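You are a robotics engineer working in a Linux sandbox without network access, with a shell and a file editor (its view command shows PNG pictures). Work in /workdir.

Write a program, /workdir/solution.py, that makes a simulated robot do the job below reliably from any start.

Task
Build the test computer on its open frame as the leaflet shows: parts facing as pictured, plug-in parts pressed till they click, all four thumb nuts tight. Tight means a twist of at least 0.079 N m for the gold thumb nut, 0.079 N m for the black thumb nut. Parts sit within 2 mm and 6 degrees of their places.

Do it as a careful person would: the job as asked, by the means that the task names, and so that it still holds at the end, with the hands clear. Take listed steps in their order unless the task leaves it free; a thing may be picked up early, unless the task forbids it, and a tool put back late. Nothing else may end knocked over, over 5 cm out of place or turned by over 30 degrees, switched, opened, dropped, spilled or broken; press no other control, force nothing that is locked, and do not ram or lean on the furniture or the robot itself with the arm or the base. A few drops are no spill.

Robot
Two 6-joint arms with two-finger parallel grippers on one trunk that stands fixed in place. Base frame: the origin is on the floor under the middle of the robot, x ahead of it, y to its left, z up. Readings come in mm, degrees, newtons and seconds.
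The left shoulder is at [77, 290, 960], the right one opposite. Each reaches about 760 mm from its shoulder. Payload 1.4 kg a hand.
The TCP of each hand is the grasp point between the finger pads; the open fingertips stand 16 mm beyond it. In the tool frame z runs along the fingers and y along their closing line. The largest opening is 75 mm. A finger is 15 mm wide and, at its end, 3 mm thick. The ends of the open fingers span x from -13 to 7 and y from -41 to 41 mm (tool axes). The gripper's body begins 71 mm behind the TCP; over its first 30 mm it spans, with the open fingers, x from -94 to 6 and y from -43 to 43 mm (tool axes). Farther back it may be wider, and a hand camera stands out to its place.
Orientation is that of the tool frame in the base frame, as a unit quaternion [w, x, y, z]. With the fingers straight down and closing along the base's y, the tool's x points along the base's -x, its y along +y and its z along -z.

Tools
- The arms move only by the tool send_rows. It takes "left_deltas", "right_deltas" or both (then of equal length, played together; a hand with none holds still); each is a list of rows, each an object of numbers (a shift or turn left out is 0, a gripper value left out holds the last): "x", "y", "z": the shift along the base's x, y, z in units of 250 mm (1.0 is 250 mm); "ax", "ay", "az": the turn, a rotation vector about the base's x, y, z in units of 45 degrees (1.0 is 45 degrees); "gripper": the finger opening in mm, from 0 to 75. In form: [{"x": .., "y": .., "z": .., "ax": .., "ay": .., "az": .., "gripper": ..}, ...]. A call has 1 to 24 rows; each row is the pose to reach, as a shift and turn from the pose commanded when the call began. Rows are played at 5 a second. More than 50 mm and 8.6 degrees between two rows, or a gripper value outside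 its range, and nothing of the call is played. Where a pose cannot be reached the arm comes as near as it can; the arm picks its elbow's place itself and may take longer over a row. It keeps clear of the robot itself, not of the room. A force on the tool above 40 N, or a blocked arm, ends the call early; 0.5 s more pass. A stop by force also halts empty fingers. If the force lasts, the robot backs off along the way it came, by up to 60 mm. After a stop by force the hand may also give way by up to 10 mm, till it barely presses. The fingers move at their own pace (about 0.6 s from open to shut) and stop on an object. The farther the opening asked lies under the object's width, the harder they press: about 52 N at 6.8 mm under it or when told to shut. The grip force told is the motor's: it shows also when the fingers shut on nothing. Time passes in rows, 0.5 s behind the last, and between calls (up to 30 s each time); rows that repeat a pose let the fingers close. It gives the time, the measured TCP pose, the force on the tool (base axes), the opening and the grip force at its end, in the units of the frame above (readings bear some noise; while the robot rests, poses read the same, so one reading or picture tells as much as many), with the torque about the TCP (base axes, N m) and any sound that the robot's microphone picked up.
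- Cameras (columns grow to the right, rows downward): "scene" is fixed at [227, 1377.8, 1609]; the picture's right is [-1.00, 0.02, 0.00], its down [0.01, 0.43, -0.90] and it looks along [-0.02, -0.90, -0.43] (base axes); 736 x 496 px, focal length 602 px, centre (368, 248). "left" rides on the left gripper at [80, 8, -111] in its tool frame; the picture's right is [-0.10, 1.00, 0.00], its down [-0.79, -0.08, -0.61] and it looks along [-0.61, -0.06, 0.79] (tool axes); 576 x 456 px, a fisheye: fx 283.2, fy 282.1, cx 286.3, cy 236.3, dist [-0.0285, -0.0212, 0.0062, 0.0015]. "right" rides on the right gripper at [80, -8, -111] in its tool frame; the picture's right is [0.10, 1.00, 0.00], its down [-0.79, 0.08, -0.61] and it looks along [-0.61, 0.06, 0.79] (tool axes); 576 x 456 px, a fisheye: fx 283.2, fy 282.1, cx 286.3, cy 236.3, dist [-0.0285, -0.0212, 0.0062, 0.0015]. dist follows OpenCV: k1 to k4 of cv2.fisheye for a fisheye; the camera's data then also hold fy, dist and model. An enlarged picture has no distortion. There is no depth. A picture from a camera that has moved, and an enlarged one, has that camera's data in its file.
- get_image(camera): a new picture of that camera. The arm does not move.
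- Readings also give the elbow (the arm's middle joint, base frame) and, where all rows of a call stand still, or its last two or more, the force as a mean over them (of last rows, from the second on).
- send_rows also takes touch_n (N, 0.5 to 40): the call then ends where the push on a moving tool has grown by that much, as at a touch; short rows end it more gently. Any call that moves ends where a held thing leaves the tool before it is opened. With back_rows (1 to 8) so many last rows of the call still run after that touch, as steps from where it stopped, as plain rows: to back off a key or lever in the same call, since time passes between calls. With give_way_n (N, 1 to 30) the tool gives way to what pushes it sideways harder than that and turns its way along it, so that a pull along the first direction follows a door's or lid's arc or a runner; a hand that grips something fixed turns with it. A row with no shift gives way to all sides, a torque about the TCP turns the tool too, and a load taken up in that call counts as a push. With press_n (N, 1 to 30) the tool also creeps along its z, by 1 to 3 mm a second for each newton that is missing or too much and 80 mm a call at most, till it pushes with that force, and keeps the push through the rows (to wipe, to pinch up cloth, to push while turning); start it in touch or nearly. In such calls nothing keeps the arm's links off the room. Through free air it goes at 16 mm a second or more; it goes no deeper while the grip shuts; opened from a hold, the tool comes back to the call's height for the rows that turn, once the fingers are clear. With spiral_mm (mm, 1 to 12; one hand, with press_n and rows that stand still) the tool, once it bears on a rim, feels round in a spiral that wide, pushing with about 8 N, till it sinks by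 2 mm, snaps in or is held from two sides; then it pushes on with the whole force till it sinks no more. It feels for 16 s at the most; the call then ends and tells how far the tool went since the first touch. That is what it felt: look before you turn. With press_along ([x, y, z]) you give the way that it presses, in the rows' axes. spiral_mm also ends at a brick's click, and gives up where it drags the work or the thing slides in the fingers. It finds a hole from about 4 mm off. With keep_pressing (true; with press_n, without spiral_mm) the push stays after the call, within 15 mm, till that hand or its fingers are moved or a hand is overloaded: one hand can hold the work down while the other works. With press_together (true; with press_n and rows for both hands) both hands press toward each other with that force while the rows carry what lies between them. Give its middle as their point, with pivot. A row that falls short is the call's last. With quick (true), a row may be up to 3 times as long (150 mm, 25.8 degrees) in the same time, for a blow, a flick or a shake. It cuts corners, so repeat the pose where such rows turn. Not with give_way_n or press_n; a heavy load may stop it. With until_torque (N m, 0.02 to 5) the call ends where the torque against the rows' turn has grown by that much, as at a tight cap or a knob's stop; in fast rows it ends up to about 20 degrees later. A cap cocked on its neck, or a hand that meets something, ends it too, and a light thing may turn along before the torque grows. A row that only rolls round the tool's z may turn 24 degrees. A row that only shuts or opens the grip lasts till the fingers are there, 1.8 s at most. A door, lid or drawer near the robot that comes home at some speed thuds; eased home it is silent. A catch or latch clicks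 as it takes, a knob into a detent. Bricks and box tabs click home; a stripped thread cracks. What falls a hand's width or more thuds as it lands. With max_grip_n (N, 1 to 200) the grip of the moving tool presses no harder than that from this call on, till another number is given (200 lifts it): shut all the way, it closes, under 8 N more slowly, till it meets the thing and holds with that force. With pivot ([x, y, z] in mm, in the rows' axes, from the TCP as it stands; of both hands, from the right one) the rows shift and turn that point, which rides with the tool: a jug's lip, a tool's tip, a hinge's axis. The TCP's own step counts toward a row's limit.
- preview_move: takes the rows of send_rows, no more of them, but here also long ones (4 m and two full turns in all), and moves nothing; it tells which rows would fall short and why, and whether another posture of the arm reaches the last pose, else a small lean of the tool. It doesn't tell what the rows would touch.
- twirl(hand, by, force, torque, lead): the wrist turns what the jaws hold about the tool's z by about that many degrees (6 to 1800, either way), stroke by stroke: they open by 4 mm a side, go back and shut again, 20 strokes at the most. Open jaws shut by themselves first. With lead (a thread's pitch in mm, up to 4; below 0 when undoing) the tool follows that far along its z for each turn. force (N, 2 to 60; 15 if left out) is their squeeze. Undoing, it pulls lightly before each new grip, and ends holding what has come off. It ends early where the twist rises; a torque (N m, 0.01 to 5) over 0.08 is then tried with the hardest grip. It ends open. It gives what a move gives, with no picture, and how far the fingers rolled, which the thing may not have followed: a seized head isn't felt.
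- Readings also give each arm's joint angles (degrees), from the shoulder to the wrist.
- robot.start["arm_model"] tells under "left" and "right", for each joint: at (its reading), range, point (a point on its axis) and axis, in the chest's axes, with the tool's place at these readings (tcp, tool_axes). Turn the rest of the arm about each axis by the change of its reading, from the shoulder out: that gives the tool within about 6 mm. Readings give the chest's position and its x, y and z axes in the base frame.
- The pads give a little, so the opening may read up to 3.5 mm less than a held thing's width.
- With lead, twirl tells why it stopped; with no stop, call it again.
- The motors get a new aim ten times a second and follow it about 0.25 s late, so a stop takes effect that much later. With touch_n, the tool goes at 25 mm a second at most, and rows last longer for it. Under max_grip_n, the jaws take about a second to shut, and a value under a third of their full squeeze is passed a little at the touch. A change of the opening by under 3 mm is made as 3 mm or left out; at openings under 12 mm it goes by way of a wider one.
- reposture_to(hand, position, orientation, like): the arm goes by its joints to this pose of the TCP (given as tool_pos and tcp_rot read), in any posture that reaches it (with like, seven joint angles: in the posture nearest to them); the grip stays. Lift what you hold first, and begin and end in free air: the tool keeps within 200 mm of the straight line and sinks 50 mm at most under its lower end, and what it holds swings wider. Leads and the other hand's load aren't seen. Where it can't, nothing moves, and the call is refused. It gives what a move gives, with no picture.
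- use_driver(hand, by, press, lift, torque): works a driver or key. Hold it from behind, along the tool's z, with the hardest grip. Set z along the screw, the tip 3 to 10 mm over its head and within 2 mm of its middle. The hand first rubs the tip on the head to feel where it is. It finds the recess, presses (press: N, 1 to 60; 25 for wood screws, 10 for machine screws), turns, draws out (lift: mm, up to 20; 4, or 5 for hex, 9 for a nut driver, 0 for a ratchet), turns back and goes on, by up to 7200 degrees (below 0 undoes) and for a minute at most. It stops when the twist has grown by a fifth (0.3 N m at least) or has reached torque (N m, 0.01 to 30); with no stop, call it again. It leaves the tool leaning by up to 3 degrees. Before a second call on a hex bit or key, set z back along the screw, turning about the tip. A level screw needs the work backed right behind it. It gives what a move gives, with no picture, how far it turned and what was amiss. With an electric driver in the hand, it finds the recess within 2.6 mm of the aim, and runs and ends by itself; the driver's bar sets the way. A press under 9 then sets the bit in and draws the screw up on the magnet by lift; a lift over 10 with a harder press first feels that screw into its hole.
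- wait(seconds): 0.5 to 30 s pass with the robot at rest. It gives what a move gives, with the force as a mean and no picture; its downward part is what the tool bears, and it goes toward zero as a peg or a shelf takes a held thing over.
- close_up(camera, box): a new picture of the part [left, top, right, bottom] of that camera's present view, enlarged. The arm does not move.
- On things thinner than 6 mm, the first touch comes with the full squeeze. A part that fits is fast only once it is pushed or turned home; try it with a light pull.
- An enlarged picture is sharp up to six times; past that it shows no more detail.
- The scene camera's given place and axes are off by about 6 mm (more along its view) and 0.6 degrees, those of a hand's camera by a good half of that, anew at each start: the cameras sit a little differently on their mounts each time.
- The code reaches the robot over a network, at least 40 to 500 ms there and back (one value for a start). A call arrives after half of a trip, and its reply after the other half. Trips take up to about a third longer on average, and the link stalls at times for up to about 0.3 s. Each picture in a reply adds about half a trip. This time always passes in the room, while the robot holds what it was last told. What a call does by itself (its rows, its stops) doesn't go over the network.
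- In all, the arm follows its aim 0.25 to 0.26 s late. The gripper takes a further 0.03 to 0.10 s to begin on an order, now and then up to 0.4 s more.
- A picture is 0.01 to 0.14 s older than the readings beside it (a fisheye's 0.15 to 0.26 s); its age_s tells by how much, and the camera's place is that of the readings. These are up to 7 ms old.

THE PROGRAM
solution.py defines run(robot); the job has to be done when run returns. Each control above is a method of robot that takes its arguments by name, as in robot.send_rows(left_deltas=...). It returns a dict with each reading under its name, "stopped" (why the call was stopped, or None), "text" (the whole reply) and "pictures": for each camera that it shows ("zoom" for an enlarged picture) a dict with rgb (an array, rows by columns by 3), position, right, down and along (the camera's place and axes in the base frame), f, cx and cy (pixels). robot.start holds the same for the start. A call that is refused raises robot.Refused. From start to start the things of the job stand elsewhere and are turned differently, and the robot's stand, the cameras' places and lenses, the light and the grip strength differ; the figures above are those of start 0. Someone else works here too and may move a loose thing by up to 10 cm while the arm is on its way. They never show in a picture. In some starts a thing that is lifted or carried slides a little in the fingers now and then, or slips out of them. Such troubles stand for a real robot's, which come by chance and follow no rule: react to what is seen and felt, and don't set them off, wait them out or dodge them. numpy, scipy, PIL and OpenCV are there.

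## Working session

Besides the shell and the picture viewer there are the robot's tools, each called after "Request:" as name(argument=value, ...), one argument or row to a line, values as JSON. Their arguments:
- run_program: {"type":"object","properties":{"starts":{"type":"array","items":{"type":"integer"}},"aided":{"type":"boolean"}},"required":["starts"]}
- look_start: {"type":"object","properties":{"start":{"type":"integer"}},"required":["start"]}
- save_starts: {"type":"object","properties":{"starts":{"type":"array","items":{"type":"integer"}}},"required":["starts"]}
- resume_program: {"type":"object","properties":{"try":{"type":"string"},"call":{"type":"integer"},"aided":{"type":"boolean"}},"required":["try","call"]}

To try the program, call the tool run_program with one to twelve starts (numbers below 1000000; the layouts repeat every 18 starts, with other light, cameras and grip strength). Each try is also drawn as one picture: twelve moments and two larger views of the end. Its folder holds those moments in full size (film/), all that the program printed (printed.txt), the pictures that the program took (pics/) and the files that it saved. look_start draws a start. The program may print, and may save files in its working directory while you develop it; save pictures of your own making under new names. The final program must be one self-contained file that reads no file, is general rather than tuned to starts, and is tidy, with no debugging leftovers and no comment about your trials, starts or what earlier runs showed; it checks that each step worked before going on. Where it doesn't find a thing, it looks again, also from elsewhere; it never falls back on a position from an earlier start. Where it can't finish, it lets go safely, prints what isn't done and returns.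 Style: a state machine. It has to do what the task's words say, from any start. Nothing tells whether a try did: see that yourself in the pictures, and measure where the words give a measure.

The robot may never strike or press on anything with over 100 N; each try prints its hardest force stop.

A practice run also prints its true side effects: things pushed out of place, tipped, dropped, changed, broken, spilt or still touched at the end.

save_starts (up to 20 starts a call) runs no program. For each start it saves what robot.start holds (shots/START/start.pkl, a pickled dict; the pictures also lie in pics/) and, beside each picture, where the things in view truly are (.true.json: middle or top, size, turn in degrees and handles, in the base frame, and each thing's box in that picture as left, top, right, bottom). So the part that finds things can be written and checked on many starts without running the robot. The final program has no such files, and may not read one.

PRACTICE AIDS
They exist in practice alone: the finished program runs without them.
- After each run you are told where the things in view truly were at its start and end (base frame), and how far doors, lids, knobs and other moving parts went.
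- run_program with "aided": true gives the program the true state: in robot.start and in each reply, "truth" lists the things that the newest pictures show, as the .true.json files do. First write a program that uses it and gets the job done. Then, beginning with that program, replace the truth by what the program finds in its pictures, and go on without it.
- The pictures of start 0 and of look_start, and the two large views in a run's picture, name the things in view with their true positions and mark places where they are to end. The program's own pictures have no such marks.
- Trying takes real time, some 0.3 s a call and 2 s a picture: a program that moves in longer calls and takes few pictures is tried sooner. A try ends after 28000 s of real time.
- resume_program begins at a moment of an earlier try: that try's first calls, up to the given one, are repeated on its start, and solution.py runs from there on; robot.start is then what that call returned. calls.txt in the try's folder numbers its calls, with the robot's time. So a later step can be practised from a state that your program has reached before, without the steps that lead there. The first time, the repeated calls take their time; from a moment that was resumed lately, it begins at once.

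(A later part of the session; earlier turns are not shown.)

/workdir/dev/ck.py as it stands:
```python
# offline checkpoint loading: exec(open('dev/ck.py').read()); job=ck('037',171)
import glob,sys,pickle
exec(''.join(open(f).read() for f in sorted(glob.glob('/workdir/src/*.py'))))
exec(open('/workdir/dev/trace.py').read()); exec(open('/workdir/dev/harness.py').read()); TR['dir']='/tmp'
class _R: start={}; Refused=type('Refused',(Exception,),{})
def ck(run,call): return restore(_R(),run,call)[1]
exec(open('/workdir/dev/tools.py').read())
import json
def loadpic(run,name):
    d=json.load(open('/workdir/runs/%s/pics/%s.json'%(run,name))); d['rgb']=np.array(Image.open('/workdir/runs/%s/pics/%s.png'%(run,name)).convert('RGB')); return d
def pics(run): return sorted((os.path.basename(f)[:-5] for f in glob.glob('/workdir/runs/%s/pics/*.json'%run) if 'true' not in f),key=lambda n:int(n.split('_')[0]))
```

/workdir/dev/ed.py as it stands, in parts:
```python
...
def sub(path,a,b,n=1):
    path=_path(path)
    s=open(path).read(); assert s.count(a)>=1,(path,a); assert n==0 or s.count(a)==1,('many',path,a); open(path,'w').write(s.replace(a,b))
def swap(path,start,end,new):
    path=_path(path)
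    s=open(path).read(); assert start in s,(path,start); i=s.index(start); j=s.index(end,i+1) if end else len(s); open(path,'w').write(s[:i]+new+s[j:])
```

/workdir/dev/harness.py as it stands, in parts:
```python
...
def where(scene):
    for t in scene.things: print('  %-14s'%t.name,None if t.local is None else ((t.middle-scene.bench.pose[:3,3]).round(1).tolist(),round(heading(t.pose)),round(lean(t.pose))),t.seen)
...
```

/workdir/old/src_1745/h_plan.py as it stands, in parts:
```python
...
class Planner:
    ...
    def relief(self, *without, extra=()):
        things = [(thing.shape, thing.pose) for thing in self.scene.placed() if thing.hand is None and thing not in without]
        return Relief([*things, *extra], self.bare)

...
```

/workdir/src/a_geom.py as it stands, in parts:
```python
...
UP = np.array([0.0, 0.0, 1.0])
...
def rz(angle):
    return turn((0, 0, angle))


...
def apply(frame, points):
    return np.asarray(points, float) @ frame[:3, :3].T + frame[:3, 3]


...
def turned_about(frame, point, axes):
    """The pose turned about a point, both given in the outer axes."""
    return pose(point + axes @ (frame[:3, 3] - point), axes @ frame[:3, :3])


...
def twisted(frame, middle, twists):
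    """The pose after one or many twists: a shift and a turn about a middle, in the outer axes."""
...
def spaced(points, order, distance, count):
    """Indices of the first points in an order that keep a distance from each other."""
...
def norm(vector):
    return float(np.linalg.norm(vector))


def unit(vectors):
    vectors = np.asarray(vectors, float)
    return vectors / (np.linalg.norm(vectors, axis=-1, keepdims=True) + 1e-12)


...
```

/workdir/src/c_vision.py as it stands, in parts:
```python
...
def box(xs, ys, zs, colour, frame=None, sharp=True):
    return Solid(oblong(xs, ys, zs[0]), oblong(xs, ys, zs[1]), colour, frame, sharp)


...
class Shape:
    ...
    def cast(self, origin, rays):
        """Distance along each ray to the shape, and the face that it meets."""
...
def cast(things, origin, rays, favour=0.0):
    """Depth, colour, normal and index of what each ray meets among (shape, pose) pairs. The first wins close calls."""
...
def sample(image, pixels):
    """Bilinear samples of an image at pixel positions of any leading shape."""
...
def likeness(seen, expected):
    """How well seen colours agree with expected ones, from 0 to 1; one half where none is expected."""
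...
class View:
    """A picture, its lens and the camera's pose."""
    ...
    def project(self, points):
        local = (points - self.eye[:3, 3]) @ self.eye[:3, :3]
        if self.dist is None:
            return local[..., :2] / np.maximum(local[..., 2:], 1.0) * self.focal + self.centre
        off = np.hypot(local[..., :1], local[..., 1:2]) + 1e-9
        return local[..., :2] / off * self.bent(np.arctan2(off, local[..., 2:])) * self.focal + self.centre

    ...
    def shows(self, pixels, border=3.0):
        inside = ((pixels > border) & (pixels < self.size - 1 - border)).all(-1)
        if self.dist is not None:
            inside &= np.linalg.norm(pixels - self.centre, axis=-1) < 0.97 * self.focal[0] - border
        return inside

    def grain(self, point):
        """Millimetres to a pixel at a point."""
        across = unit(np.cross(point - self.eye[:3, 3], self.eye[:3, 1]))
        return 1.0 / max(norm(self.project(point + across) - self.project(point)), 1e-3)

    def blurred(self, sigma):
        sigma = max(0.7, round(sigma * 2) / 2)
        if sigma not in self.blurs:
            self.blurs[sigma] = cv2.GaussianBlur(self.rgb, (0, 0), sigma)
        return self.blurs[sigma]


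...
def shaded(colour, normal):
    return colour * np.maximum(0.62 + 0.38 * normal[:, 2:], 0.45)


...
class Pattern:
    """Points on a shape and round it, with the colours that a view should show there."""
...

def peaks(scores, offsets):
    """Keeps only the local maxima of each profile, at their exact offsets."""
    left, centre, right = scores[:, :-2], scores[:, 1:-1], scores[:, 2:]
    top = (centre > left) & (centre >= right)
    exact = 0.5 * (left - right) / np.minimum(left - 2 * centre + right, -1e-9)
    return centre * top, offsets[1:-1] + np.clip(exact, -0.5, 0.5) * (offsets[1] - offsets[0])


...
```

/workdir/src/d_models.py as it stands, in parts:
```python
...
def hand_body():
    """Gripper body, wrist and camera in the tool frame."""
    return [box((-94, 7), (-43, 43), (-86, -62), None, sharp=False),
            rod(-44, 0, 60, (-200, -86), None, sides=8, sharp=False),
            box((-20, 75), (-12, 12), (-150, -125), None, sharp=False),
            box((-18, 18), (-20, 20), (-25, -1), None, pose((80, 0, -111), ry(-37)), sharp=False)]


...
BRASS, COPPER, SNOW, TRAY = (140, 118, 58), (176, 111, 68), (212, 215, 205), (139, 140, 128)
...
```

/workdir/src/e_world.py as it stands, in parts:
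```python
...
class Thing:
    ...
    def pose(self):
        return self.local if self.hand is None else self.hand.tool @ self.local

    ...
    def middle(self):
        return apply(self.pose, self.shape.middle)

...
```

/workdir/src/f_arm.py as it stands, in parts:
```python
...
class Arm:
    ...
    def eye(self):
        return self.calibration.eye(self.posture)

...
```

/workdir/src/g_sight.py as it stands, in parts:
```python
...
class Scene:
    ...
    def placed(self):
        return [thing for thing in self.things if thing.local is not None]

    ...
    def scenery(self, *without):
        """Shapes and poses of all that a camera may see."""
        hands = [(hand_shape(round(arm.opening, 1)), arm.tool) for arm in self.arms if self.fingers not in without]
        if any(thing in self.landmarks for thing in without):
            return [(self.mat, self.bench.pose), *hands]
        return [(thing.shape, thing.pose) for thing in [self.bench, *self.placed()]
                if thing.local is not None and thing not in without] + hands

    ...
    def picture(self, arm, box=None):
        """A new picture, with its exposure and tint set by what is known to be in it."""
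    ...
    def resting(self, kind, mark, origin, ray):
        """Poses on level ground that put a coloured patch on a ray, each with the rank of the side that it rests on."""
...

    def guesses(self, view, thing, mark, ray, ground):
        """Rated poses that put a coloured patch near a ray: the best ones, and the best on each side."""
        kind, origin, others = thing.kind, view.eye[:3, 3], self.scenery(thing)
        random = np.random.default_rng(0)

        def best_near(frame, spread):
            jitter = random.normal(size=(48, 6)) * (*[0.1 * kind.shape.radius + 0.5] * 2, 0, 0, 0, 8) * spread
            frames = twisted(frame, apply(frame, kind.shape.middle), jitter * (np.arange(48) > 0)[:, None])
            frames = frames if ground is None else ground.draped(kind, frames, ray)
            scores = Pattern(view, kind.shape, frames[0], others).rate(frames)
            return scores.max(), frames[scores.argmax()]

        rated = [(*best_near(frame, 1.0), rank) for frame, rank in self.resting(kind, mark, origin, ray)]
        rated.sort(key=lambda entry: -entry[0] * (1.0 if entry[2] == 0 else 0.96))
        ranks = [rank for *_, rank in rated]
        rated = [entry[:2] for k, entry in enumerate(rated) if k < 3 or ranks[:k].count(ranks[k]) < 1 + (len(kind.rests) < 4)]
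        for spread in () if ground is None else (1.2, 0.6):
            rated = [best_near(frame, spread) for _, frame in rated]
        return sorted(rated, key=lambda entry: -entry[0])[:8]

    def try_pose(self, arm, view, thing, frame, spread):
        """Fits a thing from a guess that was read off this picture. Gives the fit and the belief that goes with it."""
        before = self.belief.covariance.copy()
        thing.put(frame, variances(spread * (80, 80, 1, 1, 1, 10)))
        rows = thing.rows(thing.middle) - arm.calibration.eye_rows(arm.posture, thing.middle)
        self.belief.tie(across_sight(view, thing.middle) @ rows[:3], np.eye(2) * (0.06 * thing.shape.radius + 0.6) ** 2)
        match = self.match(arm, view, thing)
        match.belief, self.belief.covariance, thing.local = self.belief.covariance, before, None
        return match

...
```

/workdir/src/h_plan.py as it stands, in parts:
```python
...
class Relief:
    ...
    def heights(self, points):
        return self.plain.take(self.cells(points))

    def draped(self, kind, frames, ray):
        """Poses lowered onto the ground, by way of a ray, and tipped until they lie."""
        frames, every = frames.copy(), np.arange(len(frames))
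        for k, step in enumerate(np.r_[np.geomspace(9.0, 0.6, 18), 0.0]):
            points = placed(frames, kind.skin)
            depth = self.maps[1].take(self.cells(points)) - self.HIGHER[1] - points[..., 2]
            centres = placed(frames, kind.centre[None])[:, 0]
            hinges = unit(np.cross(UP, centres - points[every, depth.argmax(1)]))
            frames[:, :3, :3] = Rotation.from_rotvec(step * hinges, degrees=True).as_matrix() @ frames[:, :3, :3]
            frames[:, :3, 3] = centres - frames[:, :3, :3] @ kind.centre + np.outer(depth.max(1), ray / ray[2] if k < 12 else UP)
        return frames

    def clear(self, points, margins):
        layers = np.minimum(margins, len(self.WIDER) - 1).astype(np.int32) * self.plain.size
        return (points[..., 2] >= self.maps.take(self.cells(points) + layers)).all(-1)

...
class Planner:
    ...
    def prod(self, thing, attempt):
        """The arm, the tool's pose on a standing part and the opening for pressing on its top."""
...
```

View /tmp/a.png

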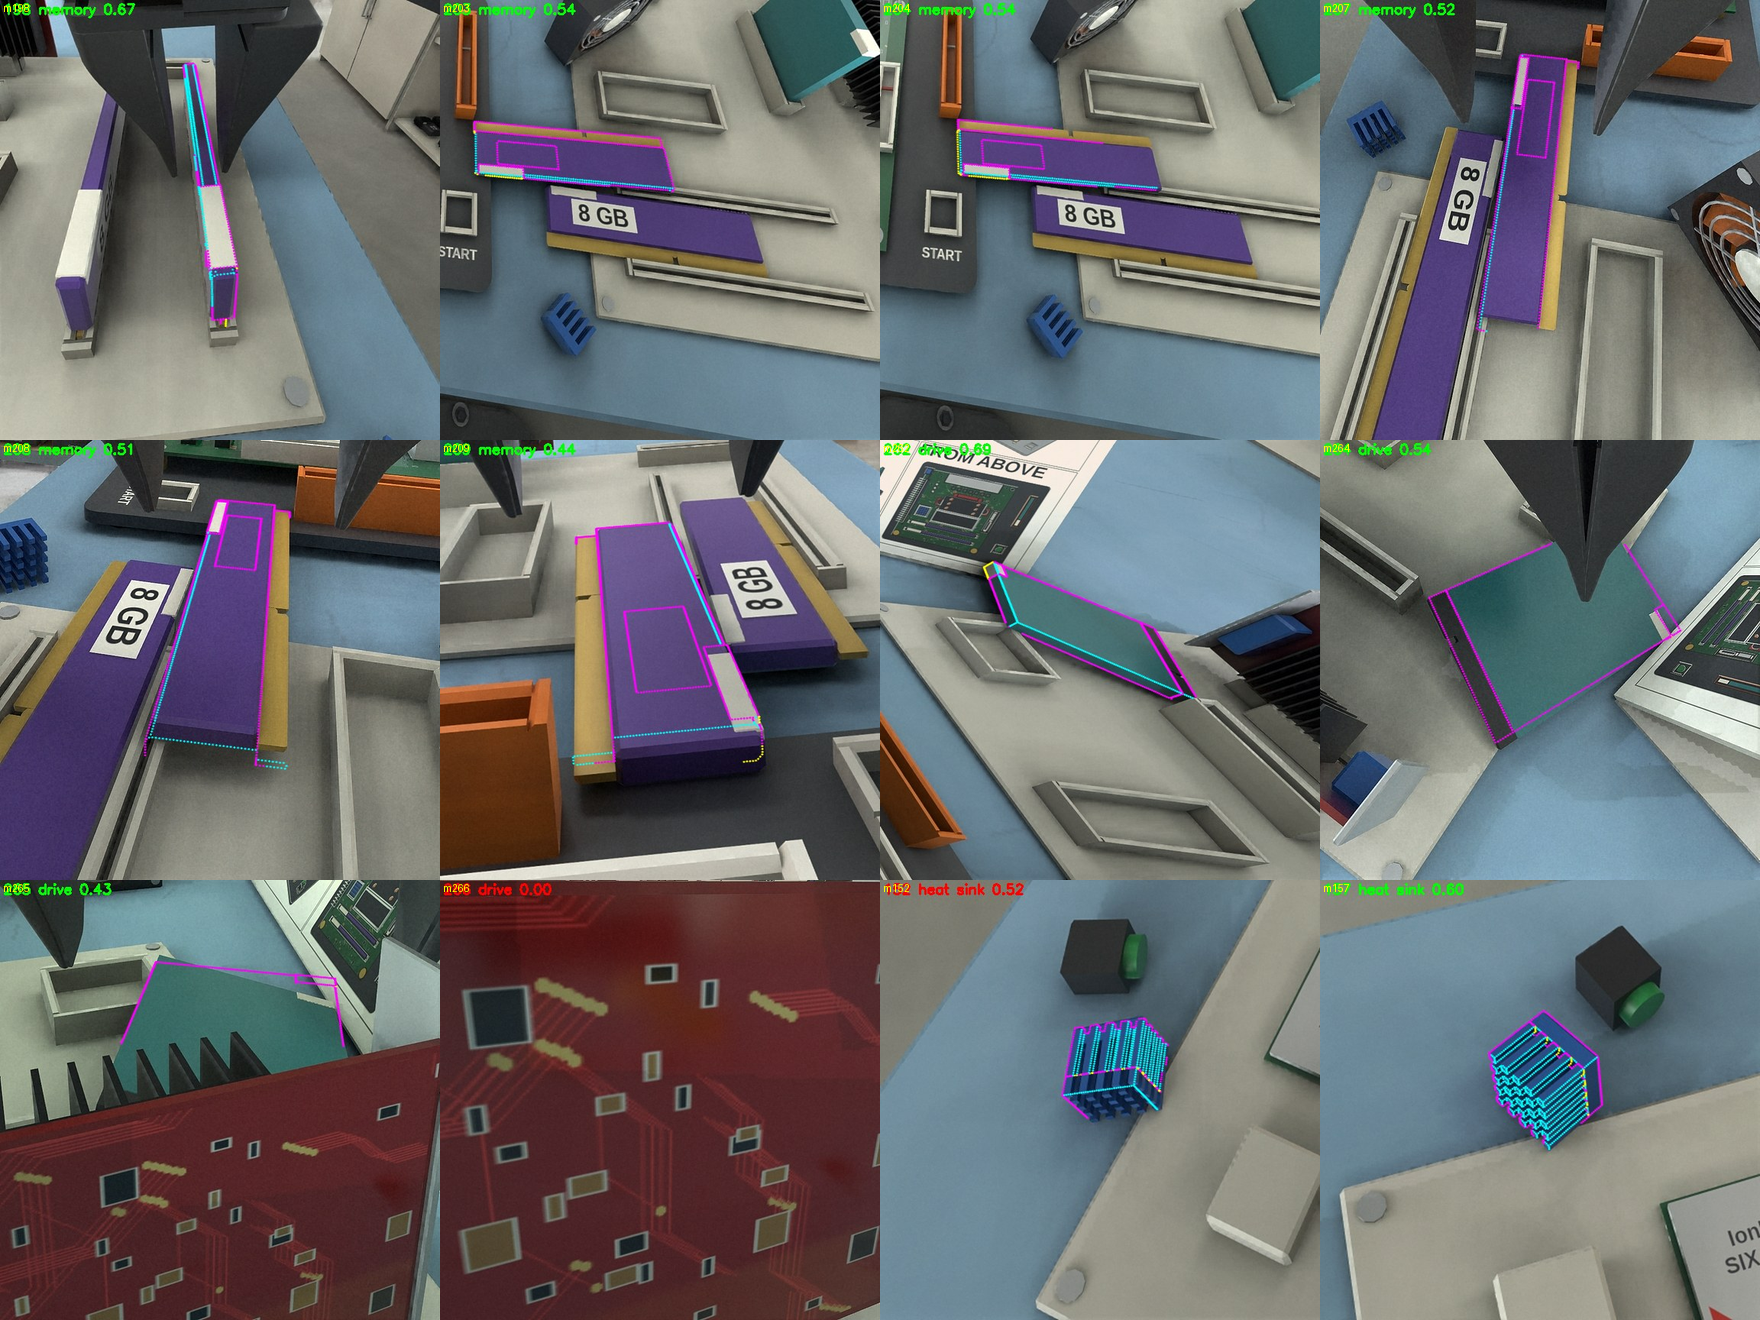

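```bash
cd /workdir; cat src/h_slide.py; sed -n '/^def memory_model/,/^def power/p' src/d_models.py; sed -n '/^class Shape/,/^def joined/p' src/c_vision.py | grep -nE "def |self\.[a-z_]+(, self\.[a-z_]+)* =" | cut -c1-140
```

```text
# ------------------------------------------------- things that no grasp fits

class Chart:
    """The cheapest ways along which a thing can slide from where it lies."""

    STEP = 5

    def __init__(self, thing, relief, arms):
        hull = ConvexHull((apply(thing.pose, thing.shape.corners) - thing.middle)[:, :2])
        inner, outer = -hull.equations[:, 2].max(), np.linalg.norm(hull.points, axis=1).max()
        floor = max(relief.heights(thing.middle[:2] + 0.8 * hull.points[hull.vertices]).min() - BENCH_TOP, 0.0)
        tall, low, edge = (relief.spaces(*limits)[::self.STEP, ::self.STEP]
                           for limits in ((-np.inf, floor + 6.0), (-np.inf, floor + 2.0), (-1.0, np.inf)))
        self.points = np.moveaxis(np.indices(tall.shape), 0, -1) * self.STEP + Relief.CORNER
        reach = np.min([np.linalg.norm(self.points - arm.chain.base[:2], axis=-1) for arm in arms], axis=0)
        danger = sum(weight * np.maximum(need - space, 0) for weight, need, space in (
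            (0.6, outer + 6, tall), (6.0, inner + 2, tall), (0.2, outer + 4, low), (3.0, inner + 2, low),
            (0.5, 45, edge), (8.0, 18, edge), (0.03, reach, 520)))
        index, links = np.arange(tall.size).reshape(tall.shape), []
        for step in itertools.product(range(-2, 3), repeat=2):
            if math.gcd(*step) == 1:
                here, there = index[2:-2, 2:-2].ravel(), np.roll(index, step, (0, 1))[2:-2, 2:-2].ravel()
                worse = np.maximum(danger.flat[there] - danger.flat[here], 0)
                links.append((self.STEP * norm(step) * (1 + 0.05 * danger.flat[there]) + 4.0 * worse, here, there))
        weights, *ends = map(np.concatenate, zip(*links))
        graph = coo_matrix((weights, ends), (tall.size,) * 2)
        self.costs, self.before = dijkstra(graph, indices=self.cell(thing.middle), return_predecessors=True)

    def cell(self, point):
        cells = np.rint((point[..., :2] - Relief.CORNER) / self.STEP).astype(int)
        return np.ravel_multi_index(tuple(np.moveaxis(cells, -1, 0)), self.points.shape[:2], mode="clip")

    def legs(self, goal):
        """Ends of straight first legs of the way to a point."""
        cells = [self.cell(goal)]
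        while self.before[cells[-1]] >= 0:
            cells.append(self.before[cells[-1]])
        way = np.vstack([self.points.reshape(-1, 2)[cells[:0:-1]], goal[:2]])
        straight = [k for k in range(1, len(way)) if norm(way[k] - way[0]) < 130
                    and np.abs((way[:k] - way[0]) @ unit(way[k] - way[0])[::-1].dot(np.diag((1, -1)))).max() < 5.0]
        return [way[k] for k in sorted({math.ceil(share * max(straight, default=0)) for share in (1.0, 0.6, 0.3)})]


def tipping_path(flip):
    """Tool poses and forces that roll the flat fan up over a tray's edge, which is the y axis, with x into the tray."""
    contact, tools, forces = np.array([-80.0, 0.0, 11.0]), [], []
    for angle in range(0, 91, 10):
        axes = hand_axes(180, np.interp(angle, (0, 90), (-20, 0))) @ rz(flip)
        tools.append(pose(ry(angle) @ contact - axes @ rz(-flip) @ (2.8 if flip else 6.6, 0, TIP), axes))
        forces.append(-6.0 * unit(ry(angle) @ contact))
    return np.array(tools), np.array(forces)


@functools.lru_cache(maxsize=None)
def pointings():
    """Poses of a shut hand whose lowest point is the origin, each with its roll."""
    result = []
    for yaw, pitch, roll in itertools.product(range(-90, 91, 15), (0, 15, 30, 45, 55, 64), (0, 60, -60, 90, -90, 115, -115)):
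        axes = hand_axes(yaw, pitch) @ rz(roll)
        tips = SHUT_TIPS @ axes.T
        result.append((pose(-tips[tips[:, 2] < tips[:, 2].min() + 0.3].mean(0), axes), roll))
    return result


class Coaxer:
    """Plans to slide a thing with the fingertips until it can be grasped, or, for the flat fan, tipped up."""

    def __init__(self, planner):
        self.planner, self.scene, self.arms = planner, planner.scene, planner.arms

    def plan(self, thing):
        if not self.scene.is_loose(thing):
            return None
        relief = self.scene.relief(thing)
        if np.ptp(apply(thing.pose, thing.shape.corners)[:, 2]) > 35:
            return self.shove(thing, relief)
        chart = Chart(thing, relief, self.arms)
        if (thing.pose @ grasps_of(thing.kind).frames)[:, 2, 2].min() < -0.12:
            goal = self.handy_place(thing, relief, chart)
            return None if goal is None else self.stroke(thing, relief, chart, goal, 0.0)
        tipping = self.tipping(thing, relief, chart)
        if tipping is None:
            return None
        goal = apply(tipping.place, (-48, 0, 0))
        askew = wrap(heading(tipping.place) - math.degrees(math.atan2(thing.pose[1, 1], thing.pose[0, 1])), 90)
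        depth, along, _ = apply(inverse(tipping.place), thing.middle)
        if -64 < depth < -36 and abs(along) < 9 and abs(askew) < 16:
            return tipping
        return self.stroke(thing, relief, chart, goal, askew)

    def handy_place(self, thing, relief, chart):
        """The point nearest along the chart where the thing is easy to grasp, unless it is so where it lies."""
        points, grasps = chart.points[::3, ::3].reshape(-1, 2), grasps_of(thing.kind)
        points = points[np.argsort(chart.costs[chart.cell(points)])][6:1500]
        here = self.scene.grounded(thing)
        lying = settled(thing.kind, here, apply(here, thing.shape.corners)[:, 2].min())
        for part in [thing.middle[None, :2], *np.array_split(points, 30)]:
            places = np.array([shifted(lying if len(part) > 1 else here, np.r_[point - thing.middle[:2], 0]) for point in part])
            costs = (self.planner.taking_costs(grasps, places, relief, relief)[0] + grasps.costs).min((1, 2))
            if costs.min() < (9.0 if len(part) > 1 else 7.0):
                return part[np.argmin(costs + chart.costs[chart.cell(part)] / 25)] if len(part) > 1 else None

    def tipping(self, thing, relief, chart):
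        """The move that tips the flat fan up at the best place along the trays' edges."""
        walls = []
        for tray, frame in trays():
            corners = apply(self.scene.bench.pose @ frame, tray.solids[0].corners[4:])
            for first, last in zip(corners, np.roll(corners, -1, 0)):
                along = unit(last - first)
                axes = np.c_[np.cross(UP, along), -along, UP]
                walls += [pose(first + along * length, axes) for length in np.arange(25, norm(last - first) - 25, 4)]
        walls = np.array(walls)
        lying, standing, near = (relief.heights(placed(walls, sheet(oblong(xs, (-half, half), 0), 2.0))).max(1) - BENCH_TOP
                                 for xs, half in (((-92, -3), 44), ((2, 17), 44), ((2, 25), 54)))
        middles = placed(walls, np.array([[-48.0, 0, 0]]))[:, 0]
        aside = np.abs(np.einsum("ki,ki->k", thing.middle - middles, walls[:, :3, 1]))
        extra = chart.costs[chart.cell(middles)] / 40 + 3.0 * (near > 5) + np.minimum(aside, 12) / 8
        good = (lying < 1) & (standing < 5) & (relief.heights(middles) > BENCH_TOP - 1)
        walls, extra, moves = walls[good], extra[good], []
        for flip, opening in ((0, 40.0), (90, 0.0), (-90, 0.0)):
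            tools = tipping_path(flip)[0][::3]
            path = Grasps([shifted(tools[0], (-25, 0, 0)), *tools], [opening] * 5, np.zeros(5))
            costs = self.planner.standing_costs(path, walls, relief)[0].max(2) + extra[:, None] + abs(flip) / 30
            if np.isfinite(costs).any():
                k, side = np.unravel_index(costs.argmin(), costs.shape)
                moves.append(Move("tip_up", self.arms[side], flip, 0.0, walls[k], opening, costs.min()))
        return min(moves, key=lambda move: move.cost, default=None)

    def touches(self, thing, way):
        """Ways to set the fingertips on a thing's top, in its own frame."""
        offsets = [-5.0 * way] if thing.shape.radius < 20 else [0 * way, *(26.0 * rz(angle)[:, 0] for angle in range(0, 360, 45))]
        touches = []
        for offset in offsets:
            above = thing.middle + offset + 150.0 * UP
            drop = cast([(thing.shape, thing.pose)], above, -UP[None])[0][0]
            for pointing, roll in pointings() if np.isfinite(drop) else ():
                frame = inverse(thing.pose) @ shifted(pointing, above - drop * UP)
                paired = thing.name == "fan" and not offset.any() and not roll
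                touches.append((frame, 54.0 * paired, 0.02 * norm(offset) + 0.05 * abs(np.cross(offset, way)[2])))
        return Grasps(*zip(*touches))

    def stroke(self, thing, relief, chart, goal, askew):
        """The best straight slide along the way to a goal, which with two fingertips also turns the thing."""
        whole, moves = self.scene.relief(), []
        for end in chart.legs(goal):
            shift = np.r_[end - thing.middle[:2], 0.0]
            touches = self.touches(thing, unit(shift))
            start = self.planner.standing_costs(touches, raised(thing.pose, 3.5)[None], whole)[0][0] + touches.costs
            for paired in (False, True):
                chosen = np.isfinite(start).any(0) & ((touches.widths > 0) == paired)
                angle = paired * np.clip(askew, -15 - 0.5 * norm(shift), 15 + 0.5 * norm(shift))
                places = np.array([shifted(turned_about(thing.pose, thing.middle, rz(share * angle)), share * shift)
                                   for share in (0.25, 0.5, 0.75, 1.0)])
                some = touches.some(chosen)
                costs = start[:, chosen] + self.planner.standing_costs(some, places, relief)[0].max(0)
                if np.isfinite(costs).any():
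                    side, k = np.unravel_index(costs.argmin(), costs.shape)
                    cost = costs.min() - 12.0 * math.log(norm(shift) + 5) - 0.2 * abs(angle) - paired
                    moves.append(Move("drag", self.arms[side], some.frames[k], 0.0, places[-1], some.widths[k], cost, shift))
        return min(moves, key=lambda move: move.cost, default=None)

    def walls(self, thing):
        """Points on a thing's steep sides that a fingertip can come down to, each with a way to push there."""
        own, span = Relief([(thing.shape, thing.pose)], self.scene.bare), np.arange(-thing.shape.radius - 10, thing.shape.radius)
        for angle, aside in itertools.product(range(0, 360, 20), span[::9]):
            way = rz(angle)[:, 0]
            line = thing.middle + aside * np.cross(UP, way) + np.outer(span, way)
            heights = own.heights(line)
            steep = heights[3:] - heights[:-3] > 14
            for k in np.flatnonzero(steep[:-1] & ~steep[1:]):
                for height in {heights[k + 3] - 9.0, np.clip(BENCH_TOP + 22.0, heights[k] + 5.0, heights[k + 3] - 9.0)}:
                    start = np.r_[line[k, :2], height] - 9.0 * way
                    (far,), _, (normal,), _ = cast([(thing.shape, thing.pose)], start, way[None])
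                    if far < 20 and normal @ way < -0.75:
                        yield start, start + far * way, way

    def unease(self, thing, places, relief):
        """How hard a thing is to grasp at some places, going by its best few grasps with and without its neighbours."""
        grasps, result = grasps_of(thing.kind), 0.0
        for share, ground in ((1.0, relief), (0.4, self.scene.bare)):
            costs = (self.planner.taking_costs(grasps, places, ground, ground)[0] + grasps.costs).reshape(len(places), -1)
            result += share * np.minimum(np.sort(costs)[:, :3], 16.0).mean(1)
        return result

    def shove(self, thing, relief):
        """The sideways push after which a tall thing is likely to be easiest to grasp."""
        planner, step, pushes = self.planner, 13.0, []
        snags = relief.maps[1].take(relief.cells(apply(thing.pose, thing.kind.skin))) - apply(thing.pose, thing.kind.skin)[:, 2]
        for start, contact, way in self.walls(thing):
            places = towed(thing, contact, 6 * step * way)
            points = placed(places, thing.kind.skin)
            snag = (relief.maps[1].take(relief.cells(points)) - points[..., 2] - np.maximum(snags, 1.0)).max(1)
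            free = (snag < 6.0) & (relief.heights(points).min(1) > BENCH_TOP - 1) & [gap(thing.pose, place)[1] < 55 for place in places]
            places = places[:np.argmin([*free, False])]
            if len(places) >= 2:
                costs = np.convolve(np.r_[22.4, self.unease(thing, places, relief), 22.4], (0.3, 0.5, 0.2), "valid")
                middles = placed(places, thing.shape.middle[None])[:, 0, :2]
                reach = np.min([np.linalg.norm(middles - arm.chain.base[:2], axis=1) for arm in self.arms], axis=0)
                costs += 0.02 * np.abs(reach - 450) + 0.1 * np.maximum(reach - 640, 0)
                costs += np.maximum.accumulate(np.maximum(snag[:len(places)], 0)) + 0.03 * (contact[2] - BENCH_TOP)
                k = costs.argmin()
                pushes.append((costs[k], start, contact - start + (k + 1) * step * way, places[k]))
        whole, moves = self.scene.relief(), []
        hands = Grasps([frame for frame, _ in pointings()], np.zeros(len(pointings())), np.zeros(len(pointings())))
        for cost, start, shift, place in sorted(pushes, key=lambda push: push[0]):
            costs = np.maximum(*(planner.standing_costs(hands, pose(point)[None], ground)[0][0]
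                                 for point, ground in ((start, whole), (start + shift, relief))))
            side, k = np.unravel_index(costs.argmin(), costs.shape)
            if np.isfinite(costs.min()):
                grasp = inverse(thing.pose) @ shifted(hands.frames[k], start)
                moves.append(Move("shove", self.arms[side], grasp, 0.0, place, 0.0, cost + 0.5 * costs.min(), shift))
            if len(moves) == 12:
                break
        return min(moves, key=lambda move: move.cost, default=None)
def memory_model():
    section = [(-3.4, 7), (3.4, 7), (3.4, 31.7), (2.3, 32.8), (-2.3, 32.8), (-3.4, 31.7)]
    return Shape([Solid(*(level(section, y)[:, [0, 2, 1]] for y in (-66.3, 66.3)), (94, 72, 140)),
                  box((-0.8, 0.8), (-66.5, 66.5), (0, 7), CONTACTS), box((-3.6, 3.6), (34.2, 64.5), (27.8, 32.9), SNOW),
                  box((-3.5, 3.5), (10.1, 51.4), (12.2, 26.6), SNOW)])


def power_model():
4:    def __init__(self, solids):
5:        self.solids = solids
7:        self.first = np.r_[0, np.cumsum(counts)[:-1]]
8:        self.normals = np.vstack([s.normals for s in solids])
9:        self.offsets = np.concatenate([s.offsets for s in solids])
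10:        self.colours = np.repeat([s.colour for s in solids], counts, axis=0)
12:        self.edges = np.concatenate([s.edges for s, _ in drawn])
13:        self.faces = np.vstack([s.faces + k for s, k in drawn])
14:        self.soft = np.concatenate([s.soft for s, _ in drawn])
15:        self.corners = np.vstack([s.corners for s in solids])
16:        self.low, self.high = self.corners.min(0), self.corners.max(0)
17:        self.middle, self.radius = (self.low + self.high) / 2, norm(self.high - self.low) / 2
18:        self.centres = np.array([s.corners.mean(0) for s in solids])
19:        self.radii = np.array([np.linalg.norm(s.corners - s.corners.mean(0), axis=1).max() for s in solids])
21:    def cast(self, origin, rays):
38:    def distance(self, points):
44:def joined(things):
```

```bash
cd /workdir; sed -n '588,596p' runs/050_start25/calls.txt | cut -c1-170; ls runs/050_start25/pics | sed -n '300,306p'; cat runs/050_start25/pics/$(ls runs/050_start25/pics | grep json | sed -n 150p) | tr -d ' \n' | cut -c1-400; echo; sed -n '/^class Shape/,/^def joined/p' src/c_vision.py | sed -n 21,43p; sed -n '/    def rays/,/^class /p' src/c_vision.py | sed -n 8,40p; grep -nE "^def " src/a_geom.py | cut -d: -f2 | tr '\n' ' '; sed -n '/^def placed/,/^$/p;/^def spaced/,/^$/p;/^def twisted/,/^$/p' src/*.py; sed -n '/^def world/,/^def /p' dev/sim.py
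```

```text
588 1413.8 s send_rows
589 1414.0 s get_image
590 1415.1 s close_up
591 1417.9 s close_up
592 1421.1 s close_up
593 1422.4 s close_up
594 1425.1 s close_up
595 1425.8 s close_up
596 1434.5 s close_up
250_zoom.png
257_zoom.json
257_zoom.png
259_zoom.json
259_zoom.png
297_zoom.json
297_zoom.png
{"position":[393.7,355.7,877.2],"right":[-0.9997,-0.0226,0.0032],"down":[-0.0163,0.8056,0.5922],"along":[-0.0159,0.592,-0.8058],"f":1651.7,"cx":307.7,"cy":437.8,"age_s":0.235}

    def cast(self, origin, rays):
        """Distance along each ray to the shape, and the face that it meets."""
        depth, face = np.full(len(rays), np.inf), np.zeros(len(rays), int)
        toward = self.centres - origin
        near = (toward ** 2).sum(1) - (rays @ toward.T) ** 2 <= self.radii ** 2
        for k in np.flatnonzero(near.any(0)):
            solid, chosen = self.solids[k], np.flatnonzero(near[:, k])
            slope = rays[chosen] @ solid.normals.T
            slope[slope == 0] = 1e-12
            reach = (solid.offsets - solid.normals @ origin) / slope
            entering = np.where(slope < 0, reach, -np.inf)
            enter, leave = entering.max(1), np.where(slope > 0, reach, np.inf).min(1)
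            hit = (enter < leave) & (enter > 0) & (enter < depth[chosen])
            depth[chosen[hit]] = enter[hit]
            face[chosen[hit]] = self.first[k] + entering[hit].argmax(1)
        return depth, face

    def distance(self, points):
        """Distance of points from the shape, a little short near corners and negative inside."""
        heights = points @ self.normals.T - self.offsets
        return np.maximum.reduceat(heights, self.first, axis=1).min(1)


            angle = np.minimum(angle + off - self.bent(angle), 1.5)
        return np.concatenate([flat / off * np.sin(angle), np.cos(angle)], -1) @ self.eye[:3, :3].T

    def on_level(self, pixels, height):
        rays = self.rays(pixels)
        return self.eye[:3, 3] + rays * (height - self.eye[2, 3]) / np.minimum(rays[..., 2:], -1e-3)

    def shows(self, pixels, border=3.0):
        inside = ((pixels > border) & (pixels < self.size - 1 - border)).all(-1)
        if self.dist is not None:
            inside &= np.linalg.norm(pixels - self.centre, axis=-1) < 0.97 * self.focal[0] - border
        return inside

    def grain(self, point):
        """Millimetres to a pixel at a point."""
        across = unit(np.cross(point - self.eye[:3, 3], self.eye[:3, 1]))
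        return 1.0 / max(norm(self.project(point + across) - self.project(point)), 1e-3)

    def blurred(self, sigma):
        sigma = max(0.7, round(sigma * 2) / 2)
        if sigma not in self.blurs:
            self.blurs[sigma] = cv2.GaussianBlur(self.rgb, (0, 0), sigma)
        return self.blurs[sigma]


# -------------------------------------------------------------- model fitting

def shaded(colour, normal):
    return colour * np.maximum(0.62 + 0.38 * normal[:, 2:], 0.45)


def points_along(ends, step):
    """Evenly spaced points on a set of edges, with the index of the edge for each."""
def turn(vector) def turn_of(matrix) def rx(angle) def ry(angle) def rz(angle) def pose(place=(0, 0, 0), axes=None) def inverse(frame) def apply(frame, points) def shifted(frame, shift) def raised(frame, height) def turned_about(frame, point, axes) def placed(frames, points) def twisted(frame, middle, twists) def lever(frame, point) def variances(spread, axes=None) def spaced(points, order, distance, count) def blend(first, second, share) def gap(first, second) def heading(frame) def lean(frame) def wrap(angle, period=360.0) def norm(vector) def unit(vectors) def hand_axes(yaw=0.0, pitch=0.0, roll=0.0) def placed(frames, points):
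    """The same points under many poses."""
    return points @ np.swapaxes(frames[..., :3, :3], -1, -2) + frames[..., None, :3, 3]

def twisted(frame, middle, twists):
    """The pose after one or many twists: a shift and a turn about a middle, in the outer axes."""
    axes = Rotation.from_rotvec(twists[..., 3:], degrees=True).as_matrix()
    result = np.tile(np.eye(4), twists.shape[:-1] + (1, 1))
    result[..., :3, :3] = axes @ frame[:3, :3]
    result[..., :3, 3] = middle + twists[..., :3] + axes @ (frame[:3, 3] - middle)
    return result

def spaced(points, order, distance, count):
    """Indices of the first points in an order that keep a distance from each other."""
    chosen = []
    for index in order:
        if not chosen or np.linalg.norm(points[chosen] - points[index], axis=1).min() > distance:
            chosen.append(index)
            if len(chosen) == count:
                break
    return chosen

def world(s):
    R=R0(); R.start=pickle.load(open(f'/workdir/shots/{s}/start.pkl','rb')); job=Job(R); S=job.scene; T=truth(s)
    B=[t for t in T if 'mainboard' in t['name']][0]['centre']; Z=np.zeros((6,6))
    S.bench.put(pose((B[0],B[1],740)),Z)
    for th,(n,st,_) in zip(S.things,STORED): th.put(S.bench.pose@st,Z)
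    for t in T:
        n=NAMES.get(t['name'])
        if n in(None,'mainboard'): continue
        th=[x for x in S.named(n) if x.local is None or 'nut' not in n]
        if not th: continue
        th=th[0]; A=rz(t['yaw']+90)@ry(-t['tilt']); mid=(-16,0,53) if n=='cooler' else th.shape.middle
        P=pose(np.array(t['centre'])-A@mid,A)
        if n=='frame' or 'nut' in n or n=='heat sink': P[2,3]=740 if t['centre'][2]-t['size'][2]/2<742 else 744
        th.put(P,Z)
    for n,x,y in MORE.get(s,()):
        th=[x for x in S.named(n) if x.local is None]
        if th: th[0].put(pose((x,y,740)),Z)
    k=0
    for th in S.things:
        if th.local is None: print('  (missing',th.name,')'); th.put(pose((B[0]-150+40*k,B[1]+135,740))@th.kind.rests[0],Z); k+=1
    for a in S.arms: a.oriented=True; a.goal=a.resting.copy(); a.posture.q=a.resting.copy(); a.opening=75.
    job.state='choose'; job.lookouts=99
    return job
def at(arm,tool): arm.goal=within_range(arm.calibration.exact(tool)); arm.posture.q=arm.goal.copy()
```

```bash
cd /workdir; for r in 050_start25 050_start28 049_start23 045_start22; do echo $r $(ls runs/$r/pics/*.png | wc -l) calls $(grep -cE "get_image|close_up" runs/$r/calls.txt); ls runs/$r/pics/*.png | xargs -n1 basename | sort -n | sed -n '1,6p;$p' | tr '\n' ' '; echo; done; grep -nE "get_image|close_up" runs/050_start25/calls.txt | head -5; ls runs/050_start25/pics/*.png | xargs -n1 basename | sort -n | cut -d_ -f1 | tr '\n' ' ' | cut -c1-900
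```

```text
050_start25 386 calls 383
000_left.png 000_right.png 000_scene.png 005_left.png 006_zoom.png 007_left.png 1277_zoom.png 
050_start28 513 calls 510
000_left.png 000_right.png 000_scene.png 005_left.png 006_zoom.png 007_left.png 1665_zoom.png 
049_start23 437 calls 434
000_left.png 000_right.png 000_scene.png 005_left.png 006_zoom.png 007_left.png 1177_zoom.png 
045_start22 308 calls 305
000_left.png 000_right.png 000_scene.png 005_left.png 006_zoom.png 007_left.png 958_zoom.png 
4:4 9.6 s get_image
5:5 9.9 s close_up
6:6 10.4 s get_image
7:7 10.7 s close_up
8:8 12.1 s get_image
000 000 000 005 006 007 008 009 011 012 013 014 015 017 018 019 020 022 025 026 027 028 029 030 031 032 035 036 037 038 039 040 041 042 044 046 047 049 051 052 053 055 056 057 058 062 063 064 067 068 069 070 071 072 073 076 077 078 079 082 083 084 085 091 095 103 113 117 122 131 135 142 151 155 160 168 172 181 184 188 201 203 207 217 220 224 229 231 242 247 250 257 259 297 300 304 309 311 351 355 358 365 367 375 378 381 387 389 397 400 403 409 411 422 423 427 428 433 444 448 452 457 459 496 500 504 505 508 511 517 519 559 563 566 573 574 576 577 585 586 590 591 594 609 611 627 629 646 647 650 651 652 653 654 655 656 657 659 660 661 662 663 664 666 668 669 670 671 672 673 676 677 678 679 680 681 684 685 686 690 701 704 705 706 707 708 709 712 713 714 715 716 717 720 721 722 723 724 726 729 730 731 732 733 734 737 738 739 740 741 742 745 748 749 750 751 752 753 756 757 758 759 760 761 762 
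```

```bash
cd /workdir; cp -r src old/src_1915; cat dev/ed.py; cat > /tmp/e1.py <<'E'
exec(open('dev/ed.py').read())
sub('/workdir/src/d_models.py','box((-3.5, 3.5), (10.1, 51.4), (12.2, 26.6), SNOW)','box((-3.5, 0), (10.1, 51.4), (12.2, 26.6), SNOW)')
sub('/workdir/src/d_models.py','(-43, 43), (-86, -62)','(-43, 43), (-101, -62)')
sub('c','0.62 + 0.38 * normal[:, 2:]','0.62 + 0.38 * normal[..., 2:]')
sub('a','result[..., :3, :3] = axes @ frame[:3, :3]\n    result[..., :3, 3] = middle + twists[..., :3] + axes @ (frame[:3, 3] - middle)',
 'result[..., :3, :3] = axes @ frame[..., :3, :3]\n    result[..., :3, 3] = middle + twists[..., :3] + (axes @ (frame[..., :3, 3] - middle)[..., None])[..., 0]')
sub('c','def peaks(scores, offsets):','''@functools.lru_cache(maxsize=None)
def aspects(shape):
    """How a shape looks from all round: the directions and, for each, points with their colours, normals and areas."""
    rises, swings = np.linspace(0.994, -0.994, 160), 2.39996 * np.arange(160)
    ways = np.c_[np.sqrt(1 - rises ** 2)[:, None] * np.c_[np.cos(swings), np.sin(swings)], rises]
    corners, grid, looks = shape.corners - shape.middle, (np.indices((20, 20)).reshape(2, -1).T + 0.5) / 20, []
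    for way in ways:
        axes = np.linalg.svd(corners - np.outer(corners @ way, way), full_matrices=False)[2][:2]
        low, size, origin = (corners @ axes.T).min(0), np.ptp(corners @ axes.T, axis=0), shape.middle + 2000 * way
        rays = unit(shape.middle + (low + grid * size) @ axes - origin)
        depth, face = shape.cast(origin, rays)
        hits = np.flatnonzero(np.isfinite(depth))
        some = hits[np.linspace(0, len(hits) - 1, 73).astype(int)]
        areas = len(hits) / len(grid) * size.prod() / len(some) / np.maximum(shape.normals[face[some]] @ way, 0.25)
        looks.append((origin + rays[some] * depth[some, None], shape.colours[face[some]], shape.normals[face[some]], areas))
    return ways, *map(np.array, zip(*looks))


class Evidence:
    """Tells how much better the part of a picture round a point is explained with a shape in it than without."""

    def __init__(self, view, shape, others, point):
        self.view, self.shape, self.point = view, shape, point
        self.step = max(shape.radius / view.grain(point) / 25, 1.0)
        self.low = view.project(point) - 55 * self.step
        grid = self.low + self.step * np.moveaxis(np.indices((111, 111)), 0, -1)
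        depth, colour, normal, _ = cast(others, view.eye[:3, 3], view.rays(grid.reshape(-1, 2)))
        expected, self.seen = shaded(colour, normal).reshape(111, 111, 3), sample(view.blurred(0.5 * self.step), grid)
        slack = min(round(1.5 / self.step / view.grain(point)), 3) or 1
        shifts = itertools.product((-slack, 0, slack), repeat=2)
        self.usual = np.max([likeness(self.seen, np.roll(expected, shift, (0, 1))) for shift in shifts], axis=0)
        self.depth = np.where(view.shows(grid), depth.reshape(111, 111), 0.0)

    def rate(self, frames):
        """For some poses: the gain summed over the area in square millimetres that shows, and that area."""
        ways, points, colours, normals, areas = aspects(self.shape)
        origin, axes = self.view.eye[:3, 3], frames[:, :3, :3]
        sight = origin - placed(frames, self.shape.middle[None])[:, 0]
        own = unit(np.einsum("kij,ki->kj", axes, sight))
        k = (own @ ways.T).argmax(1)
        points = placed(frames, points[k])
        cells = tuple(np.moveaxis(np.clip(np.rint((self.view.project(points) - self.low) / self.step), 0, 110).astype(int), -1, 0))
        reach = np.linalg.norm(points - origin, axis=-1)
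        areas = areas[k] * np.maximum(np.einsum("kij,kj->ki", normals[k], own), 0) * (reach < self.depth[cells] + 4.0)
        areas *= (norm(self.point - origin) / reach) ** 2
        value = likeness(self.seen[cells], shaded(colours[k], normals[k] @ axes.swapaxes(1, 2)))
        return (np.log((value + 0.15) / (self.usual[cells] + 0.15)) * areas).sum(1), areas.sum(1)


def peaks(scores, offsets):''')
swap('/workdir/src/h_plan.py','    def draped(self','    def clear(self','''    def lowered(self, kind, frames, ray):
        """Poses moved along a ray until they touch the ground."""
        frames, points = frames.copy(), placed(frames, kind.skin)
        for way in (ray / ray[2], ray / ray[2], UP):
            shifts = np.outer((self.heights(points) - points[..., 2]).max(1), way)
            frames[:, :3, 3] += shifts
            points += shifts[:, None]
        return frames

''')
swap('g','    def guesses(self','    def try_pose(','''    def guesses(self, view, thing, mark, ray):
        """Rated poses on level ground that put a coloured patch near a ray: the best ones, and the best on each side."""
        kind, others, random, rated = thing.kind, self.scenery(thing), np.random.default_rng(0), []
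        for frame, rank in self.resting(kind, mark, view.eye[:3, 3], ray):
            jitter = random.normal(size=(48, 6)) * (*[0.1 * kind.shape.radius + 0.5] * 2, 0, 0, 0, 8)
            frames = twisted(frame, apply(frame, kind.shape.middle), jitter * (np.arange(48) > 0)[:, None])
            scores = Pattern(view, kind.shape, frame, others).rate(frames)
            rated.append((scores.max(), frames[scores.argmax()], rank))
        rated.sort(key=lambda entry: -entry[0] * (1.0 if entry[2] == 0 else 0.96))
        ranks = [rank for *_, rank in rated]
        rated = [entry[:2] for k, entry in enumerate(rated) if k < 3 or ranks[:k].count(ranks[k]) < 1 + (len(kind.rests) < 4)]
        return sorted(rated, key=lambda entry: -entry[0])[:8]

    def evidence(self, view, thing, point):
        return Evidence(view, thing.shape, self.scenery(thing), point)

    def tumbled(self, view, thing, mark, ray):
        """Rated poses of a fallen thing near a ray, which may lean on whatever is there."""
        kind, origin, ground, random = thing.kind, view.eye[:3, 3], self.relief(thing), np.random.default_rng(0)
        point = origin + ray * min(cast(self.scenery(thing), origin, ray[None])[0][0] - 8.0, 900.0)
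        evidence, radius = self.evidence(view, thing, point), kind.shape.radius

        def bettered(frames, count, spread):
            jitter = random.normal(size=(count, len(frames), 6)) * spread * np.repeat((0.12 * radius, 9.0), 3)
            jitter[0], jitter[:count // 3, :, 3:5] = 0.0, 0.0
            tries = twisted(frames, placed(frames, kind.shape.middle[None])[:, 0], jitter)
            tries = ground.lowered(kind, tries.reshape(-1, 4, 4), ray)
            gains = evidence.rate(tries)[0]
            best = gains.reshape(count, -1).argmax(0) * len(frames) + np.arange(len(frames))
            return tries[best], gains[best]

        def distinct(frames, gains, count):
            turns = rz(360 / kind.repeats) if kind.repeats > 1 else np.eye(3)
            probes = kind.shape.middle + radius * np.array([UP, -UP] + [(1, 0, 0)] * (kind.repeats == 1))
            return frames[spaced(placed(frames, probes).reshape(len(frames), -1), np.argsort(-gains), 0.6 * radius, count)]

        axes = [rz(yaw) @ rest[:3, :3] for rest in kind.rests for yaw in range(0, 360, 15)] * 3
        axes = np.concatenate([axes, Rotation.random(1200, random_state=0).as_matrix()])
        frames, gains = bettered(np.array([pose(point - each @ mark.at, each) for each in axes]), 3, 1.2)
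        for keep, count, spread in ((50, 30, 1.0), (24, 40, 0.7), (12, 50, 0.4)):
            frames, gains = bettered(distinct(frames, gains, keep), count, spread)
        best = frames[gains.argmax()]
        flips = Rotation.create_group("O").as_matrix()
        frames = np.array([*frames, *(best @ turned_about(pose(), kind.shape.middle, flip) for flip in flips)])
        for keep, count, spread in ((36, 24, 0.4), (10, 50, 0.2)):
            frames, gains = bettered(distinct(frames, gains, keep), count, spread) if keep < 36 else bettered(frames, count, spread)
        gains = gains / mark.patch
        return [(gains[k], frames[k]) for k in np.argsort(-gains) if gains[k] >= gains.max() - 0.3 * abs(gains.max())]

''')
E
python3 /tmp/e1.py
cat > dev/replay.py <<'E'
# offline pictures of a run: job,arm=at_pictures(run,ck_before,ck_after) ; arm.picture() gives recorded or resampled views
exec(open('/workdir/dev/ck.py').read())
def call_pics(run):
    calls=[int(l.split()[0]) for l in open('/workdir/runs/%s/calls.txt'%run) if 'get_image' in l or 'close_up' in l]
    return dict(zip(calls,[n for n in pics(run) if not n.startswith('000')]))
def cks(run): return [(int(l.split()[2]),*l.split(' t=')[0].split(None,4)[3:]) for l in open('/workdir/runs/%s/printed.txt'%run) if l.startswith('== checkpoint')]
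class Fake:
    def __init__(s,side,P): s.side=side; s.P=P
    def get_image(s,camera): return dict(pictures={camera:s.P[0]})
    def close_up(s,camera,box):
        w=View(s.P[0]); w.eye=pose(); l,t,r,b=box
        rays=w.rays(np.array([(l,t),(r,t),(l,b),(r,b),((l+r)/2,t),((l+r)/2,b),(l,(t+b)/2),(r,(t+b)/2)])); fl=rays[:,:2]/np.maximum(rays[:,2:],.2)
        lo,hi=fl.min(0),fl.max(0); f=576/(hi-lo).max(); c=288-f*(lo+hi)/2
        d={k:s.P[0][k] for k in('position','right','down','along')}; d.update(f=f,cx=c[0],cy=c[1],rgb=np.zeros((576,576,3),np.uint8))
        v=View(d); v.eye=pose(); R=v.rays(np.stack(np.meshgrid(np.arange(576),np.arange(576)),-1))
        for p in sorted(s.P,key=lambda p:p['f']):
            u=View(p); u.eye=pose(); px=u.project(R*500); ok=u.shows(px,0.)|(p is s.P[0]); d['rgb'][ok]=sample(p['rgb'],px)[ok]
        return dict(pictures=dict(zoom=d))
def at_pictures(run,a,b):
    names=[n for c,n in call_pics(run).items() if a<c<=b]; side=[n.split('_')[1] for n in names if 'zoom' not in n][0]
    names=names[[k for k,n in enumerate(names) if 'zoom' not in n][0]:]
    job,old=ck(run,b),ck(run,a); arm=job.arms[side=='right']
    for t,o in zip(job.scene.things,old.scene.things):
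        if o.local is None: t.local,t.hand,t.last=None,None,o.last
    arm.robot=Fake(side,[loadpic(run,n) for n in names]); return job,arm
E
cat > /tmp/t2.py <<'E'
exec(open('dev/replay.py').read())
cases=[]
for run in('050_start25','050_start28','049_start23','045_start22'):
    C=cks(run); L=open('/workdir/runs/%s/printed.txt'%run).read()
    first=[(C[i][0],C[i+1][0],C[i][2]) for i in range(1,len(C)-1) if C[i][1]=='search' and C[i-1][1]=='recover']
    print(run,first)
E
python3 /tmp/t2.py
```

```text
import os
def _path(p):
    return '/workdir/src/'+[f for f in sorted(os.listdir('/workdir/src')) if f.startswith(p)][0] if '/' not in p else p
def sub(path,a,b,n=1):
    path=_path(path)
    s=open(path).read(); assert s.count(a)>=1,(path,a); assert n==0 or s.count(a)==1,('many',path,a); open(path,'w').write(s.replace(a,b))
def swap(path,start,end,new):
    path=_path(path)
    s=open(path).read(); assert start in s,(path,start); i=s.index(start); j=s.index(end,i+1) if end else len(s); open(path,'w').write(s[:i]+new+s[j:])
050_start25 [(587, 596, 'power module')]
050_start28 [(234, 237, 'mainboard'), (273, 277, 'gold nut'), (294, 298, 'gold nut'), (384, 388, 'gold nut'), (409, 417, 'processor'), (478, 484, 'processor'), (531, 535, 'processor'), (553, 558, 'contact frame'), (575, 579, 'contact frame'), (608, 612, 'contact frame'), (639, 642, 'heat sink'), (692, 700, 'heat sink'), (792, 797, 'heat sink'), (856, 861, 'black nut'), (889, 893, 'power module'), (937, 942, 'power module'), (979, 982, 'memory'), (1025, 1031, 'memory'), (1039, 1043, 'memory'), (1077, 1083, 'cooler'), (1133, 1139, 'cooler'), (1164, 1168, 'fan'), (1205, 1209, 'fan'), (1246, 1253, 'button'), (1276, 1281, 'button'), (1306, 1309, 'drive'), (1369, 1374, 'drive'), (1493, 1504, 'card'), (1535, 1544, 'card')]
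049_start23 [(328, 334, 'processor'), (575, 575, 'processor'), (575, 575, 'processor'), (575, 575, 'processor'), (575, 581, 'processor'), (816, 824, 'power module')]
045_start22 [(579, 583, 'fan'), (752, 755, 'fan')]
```

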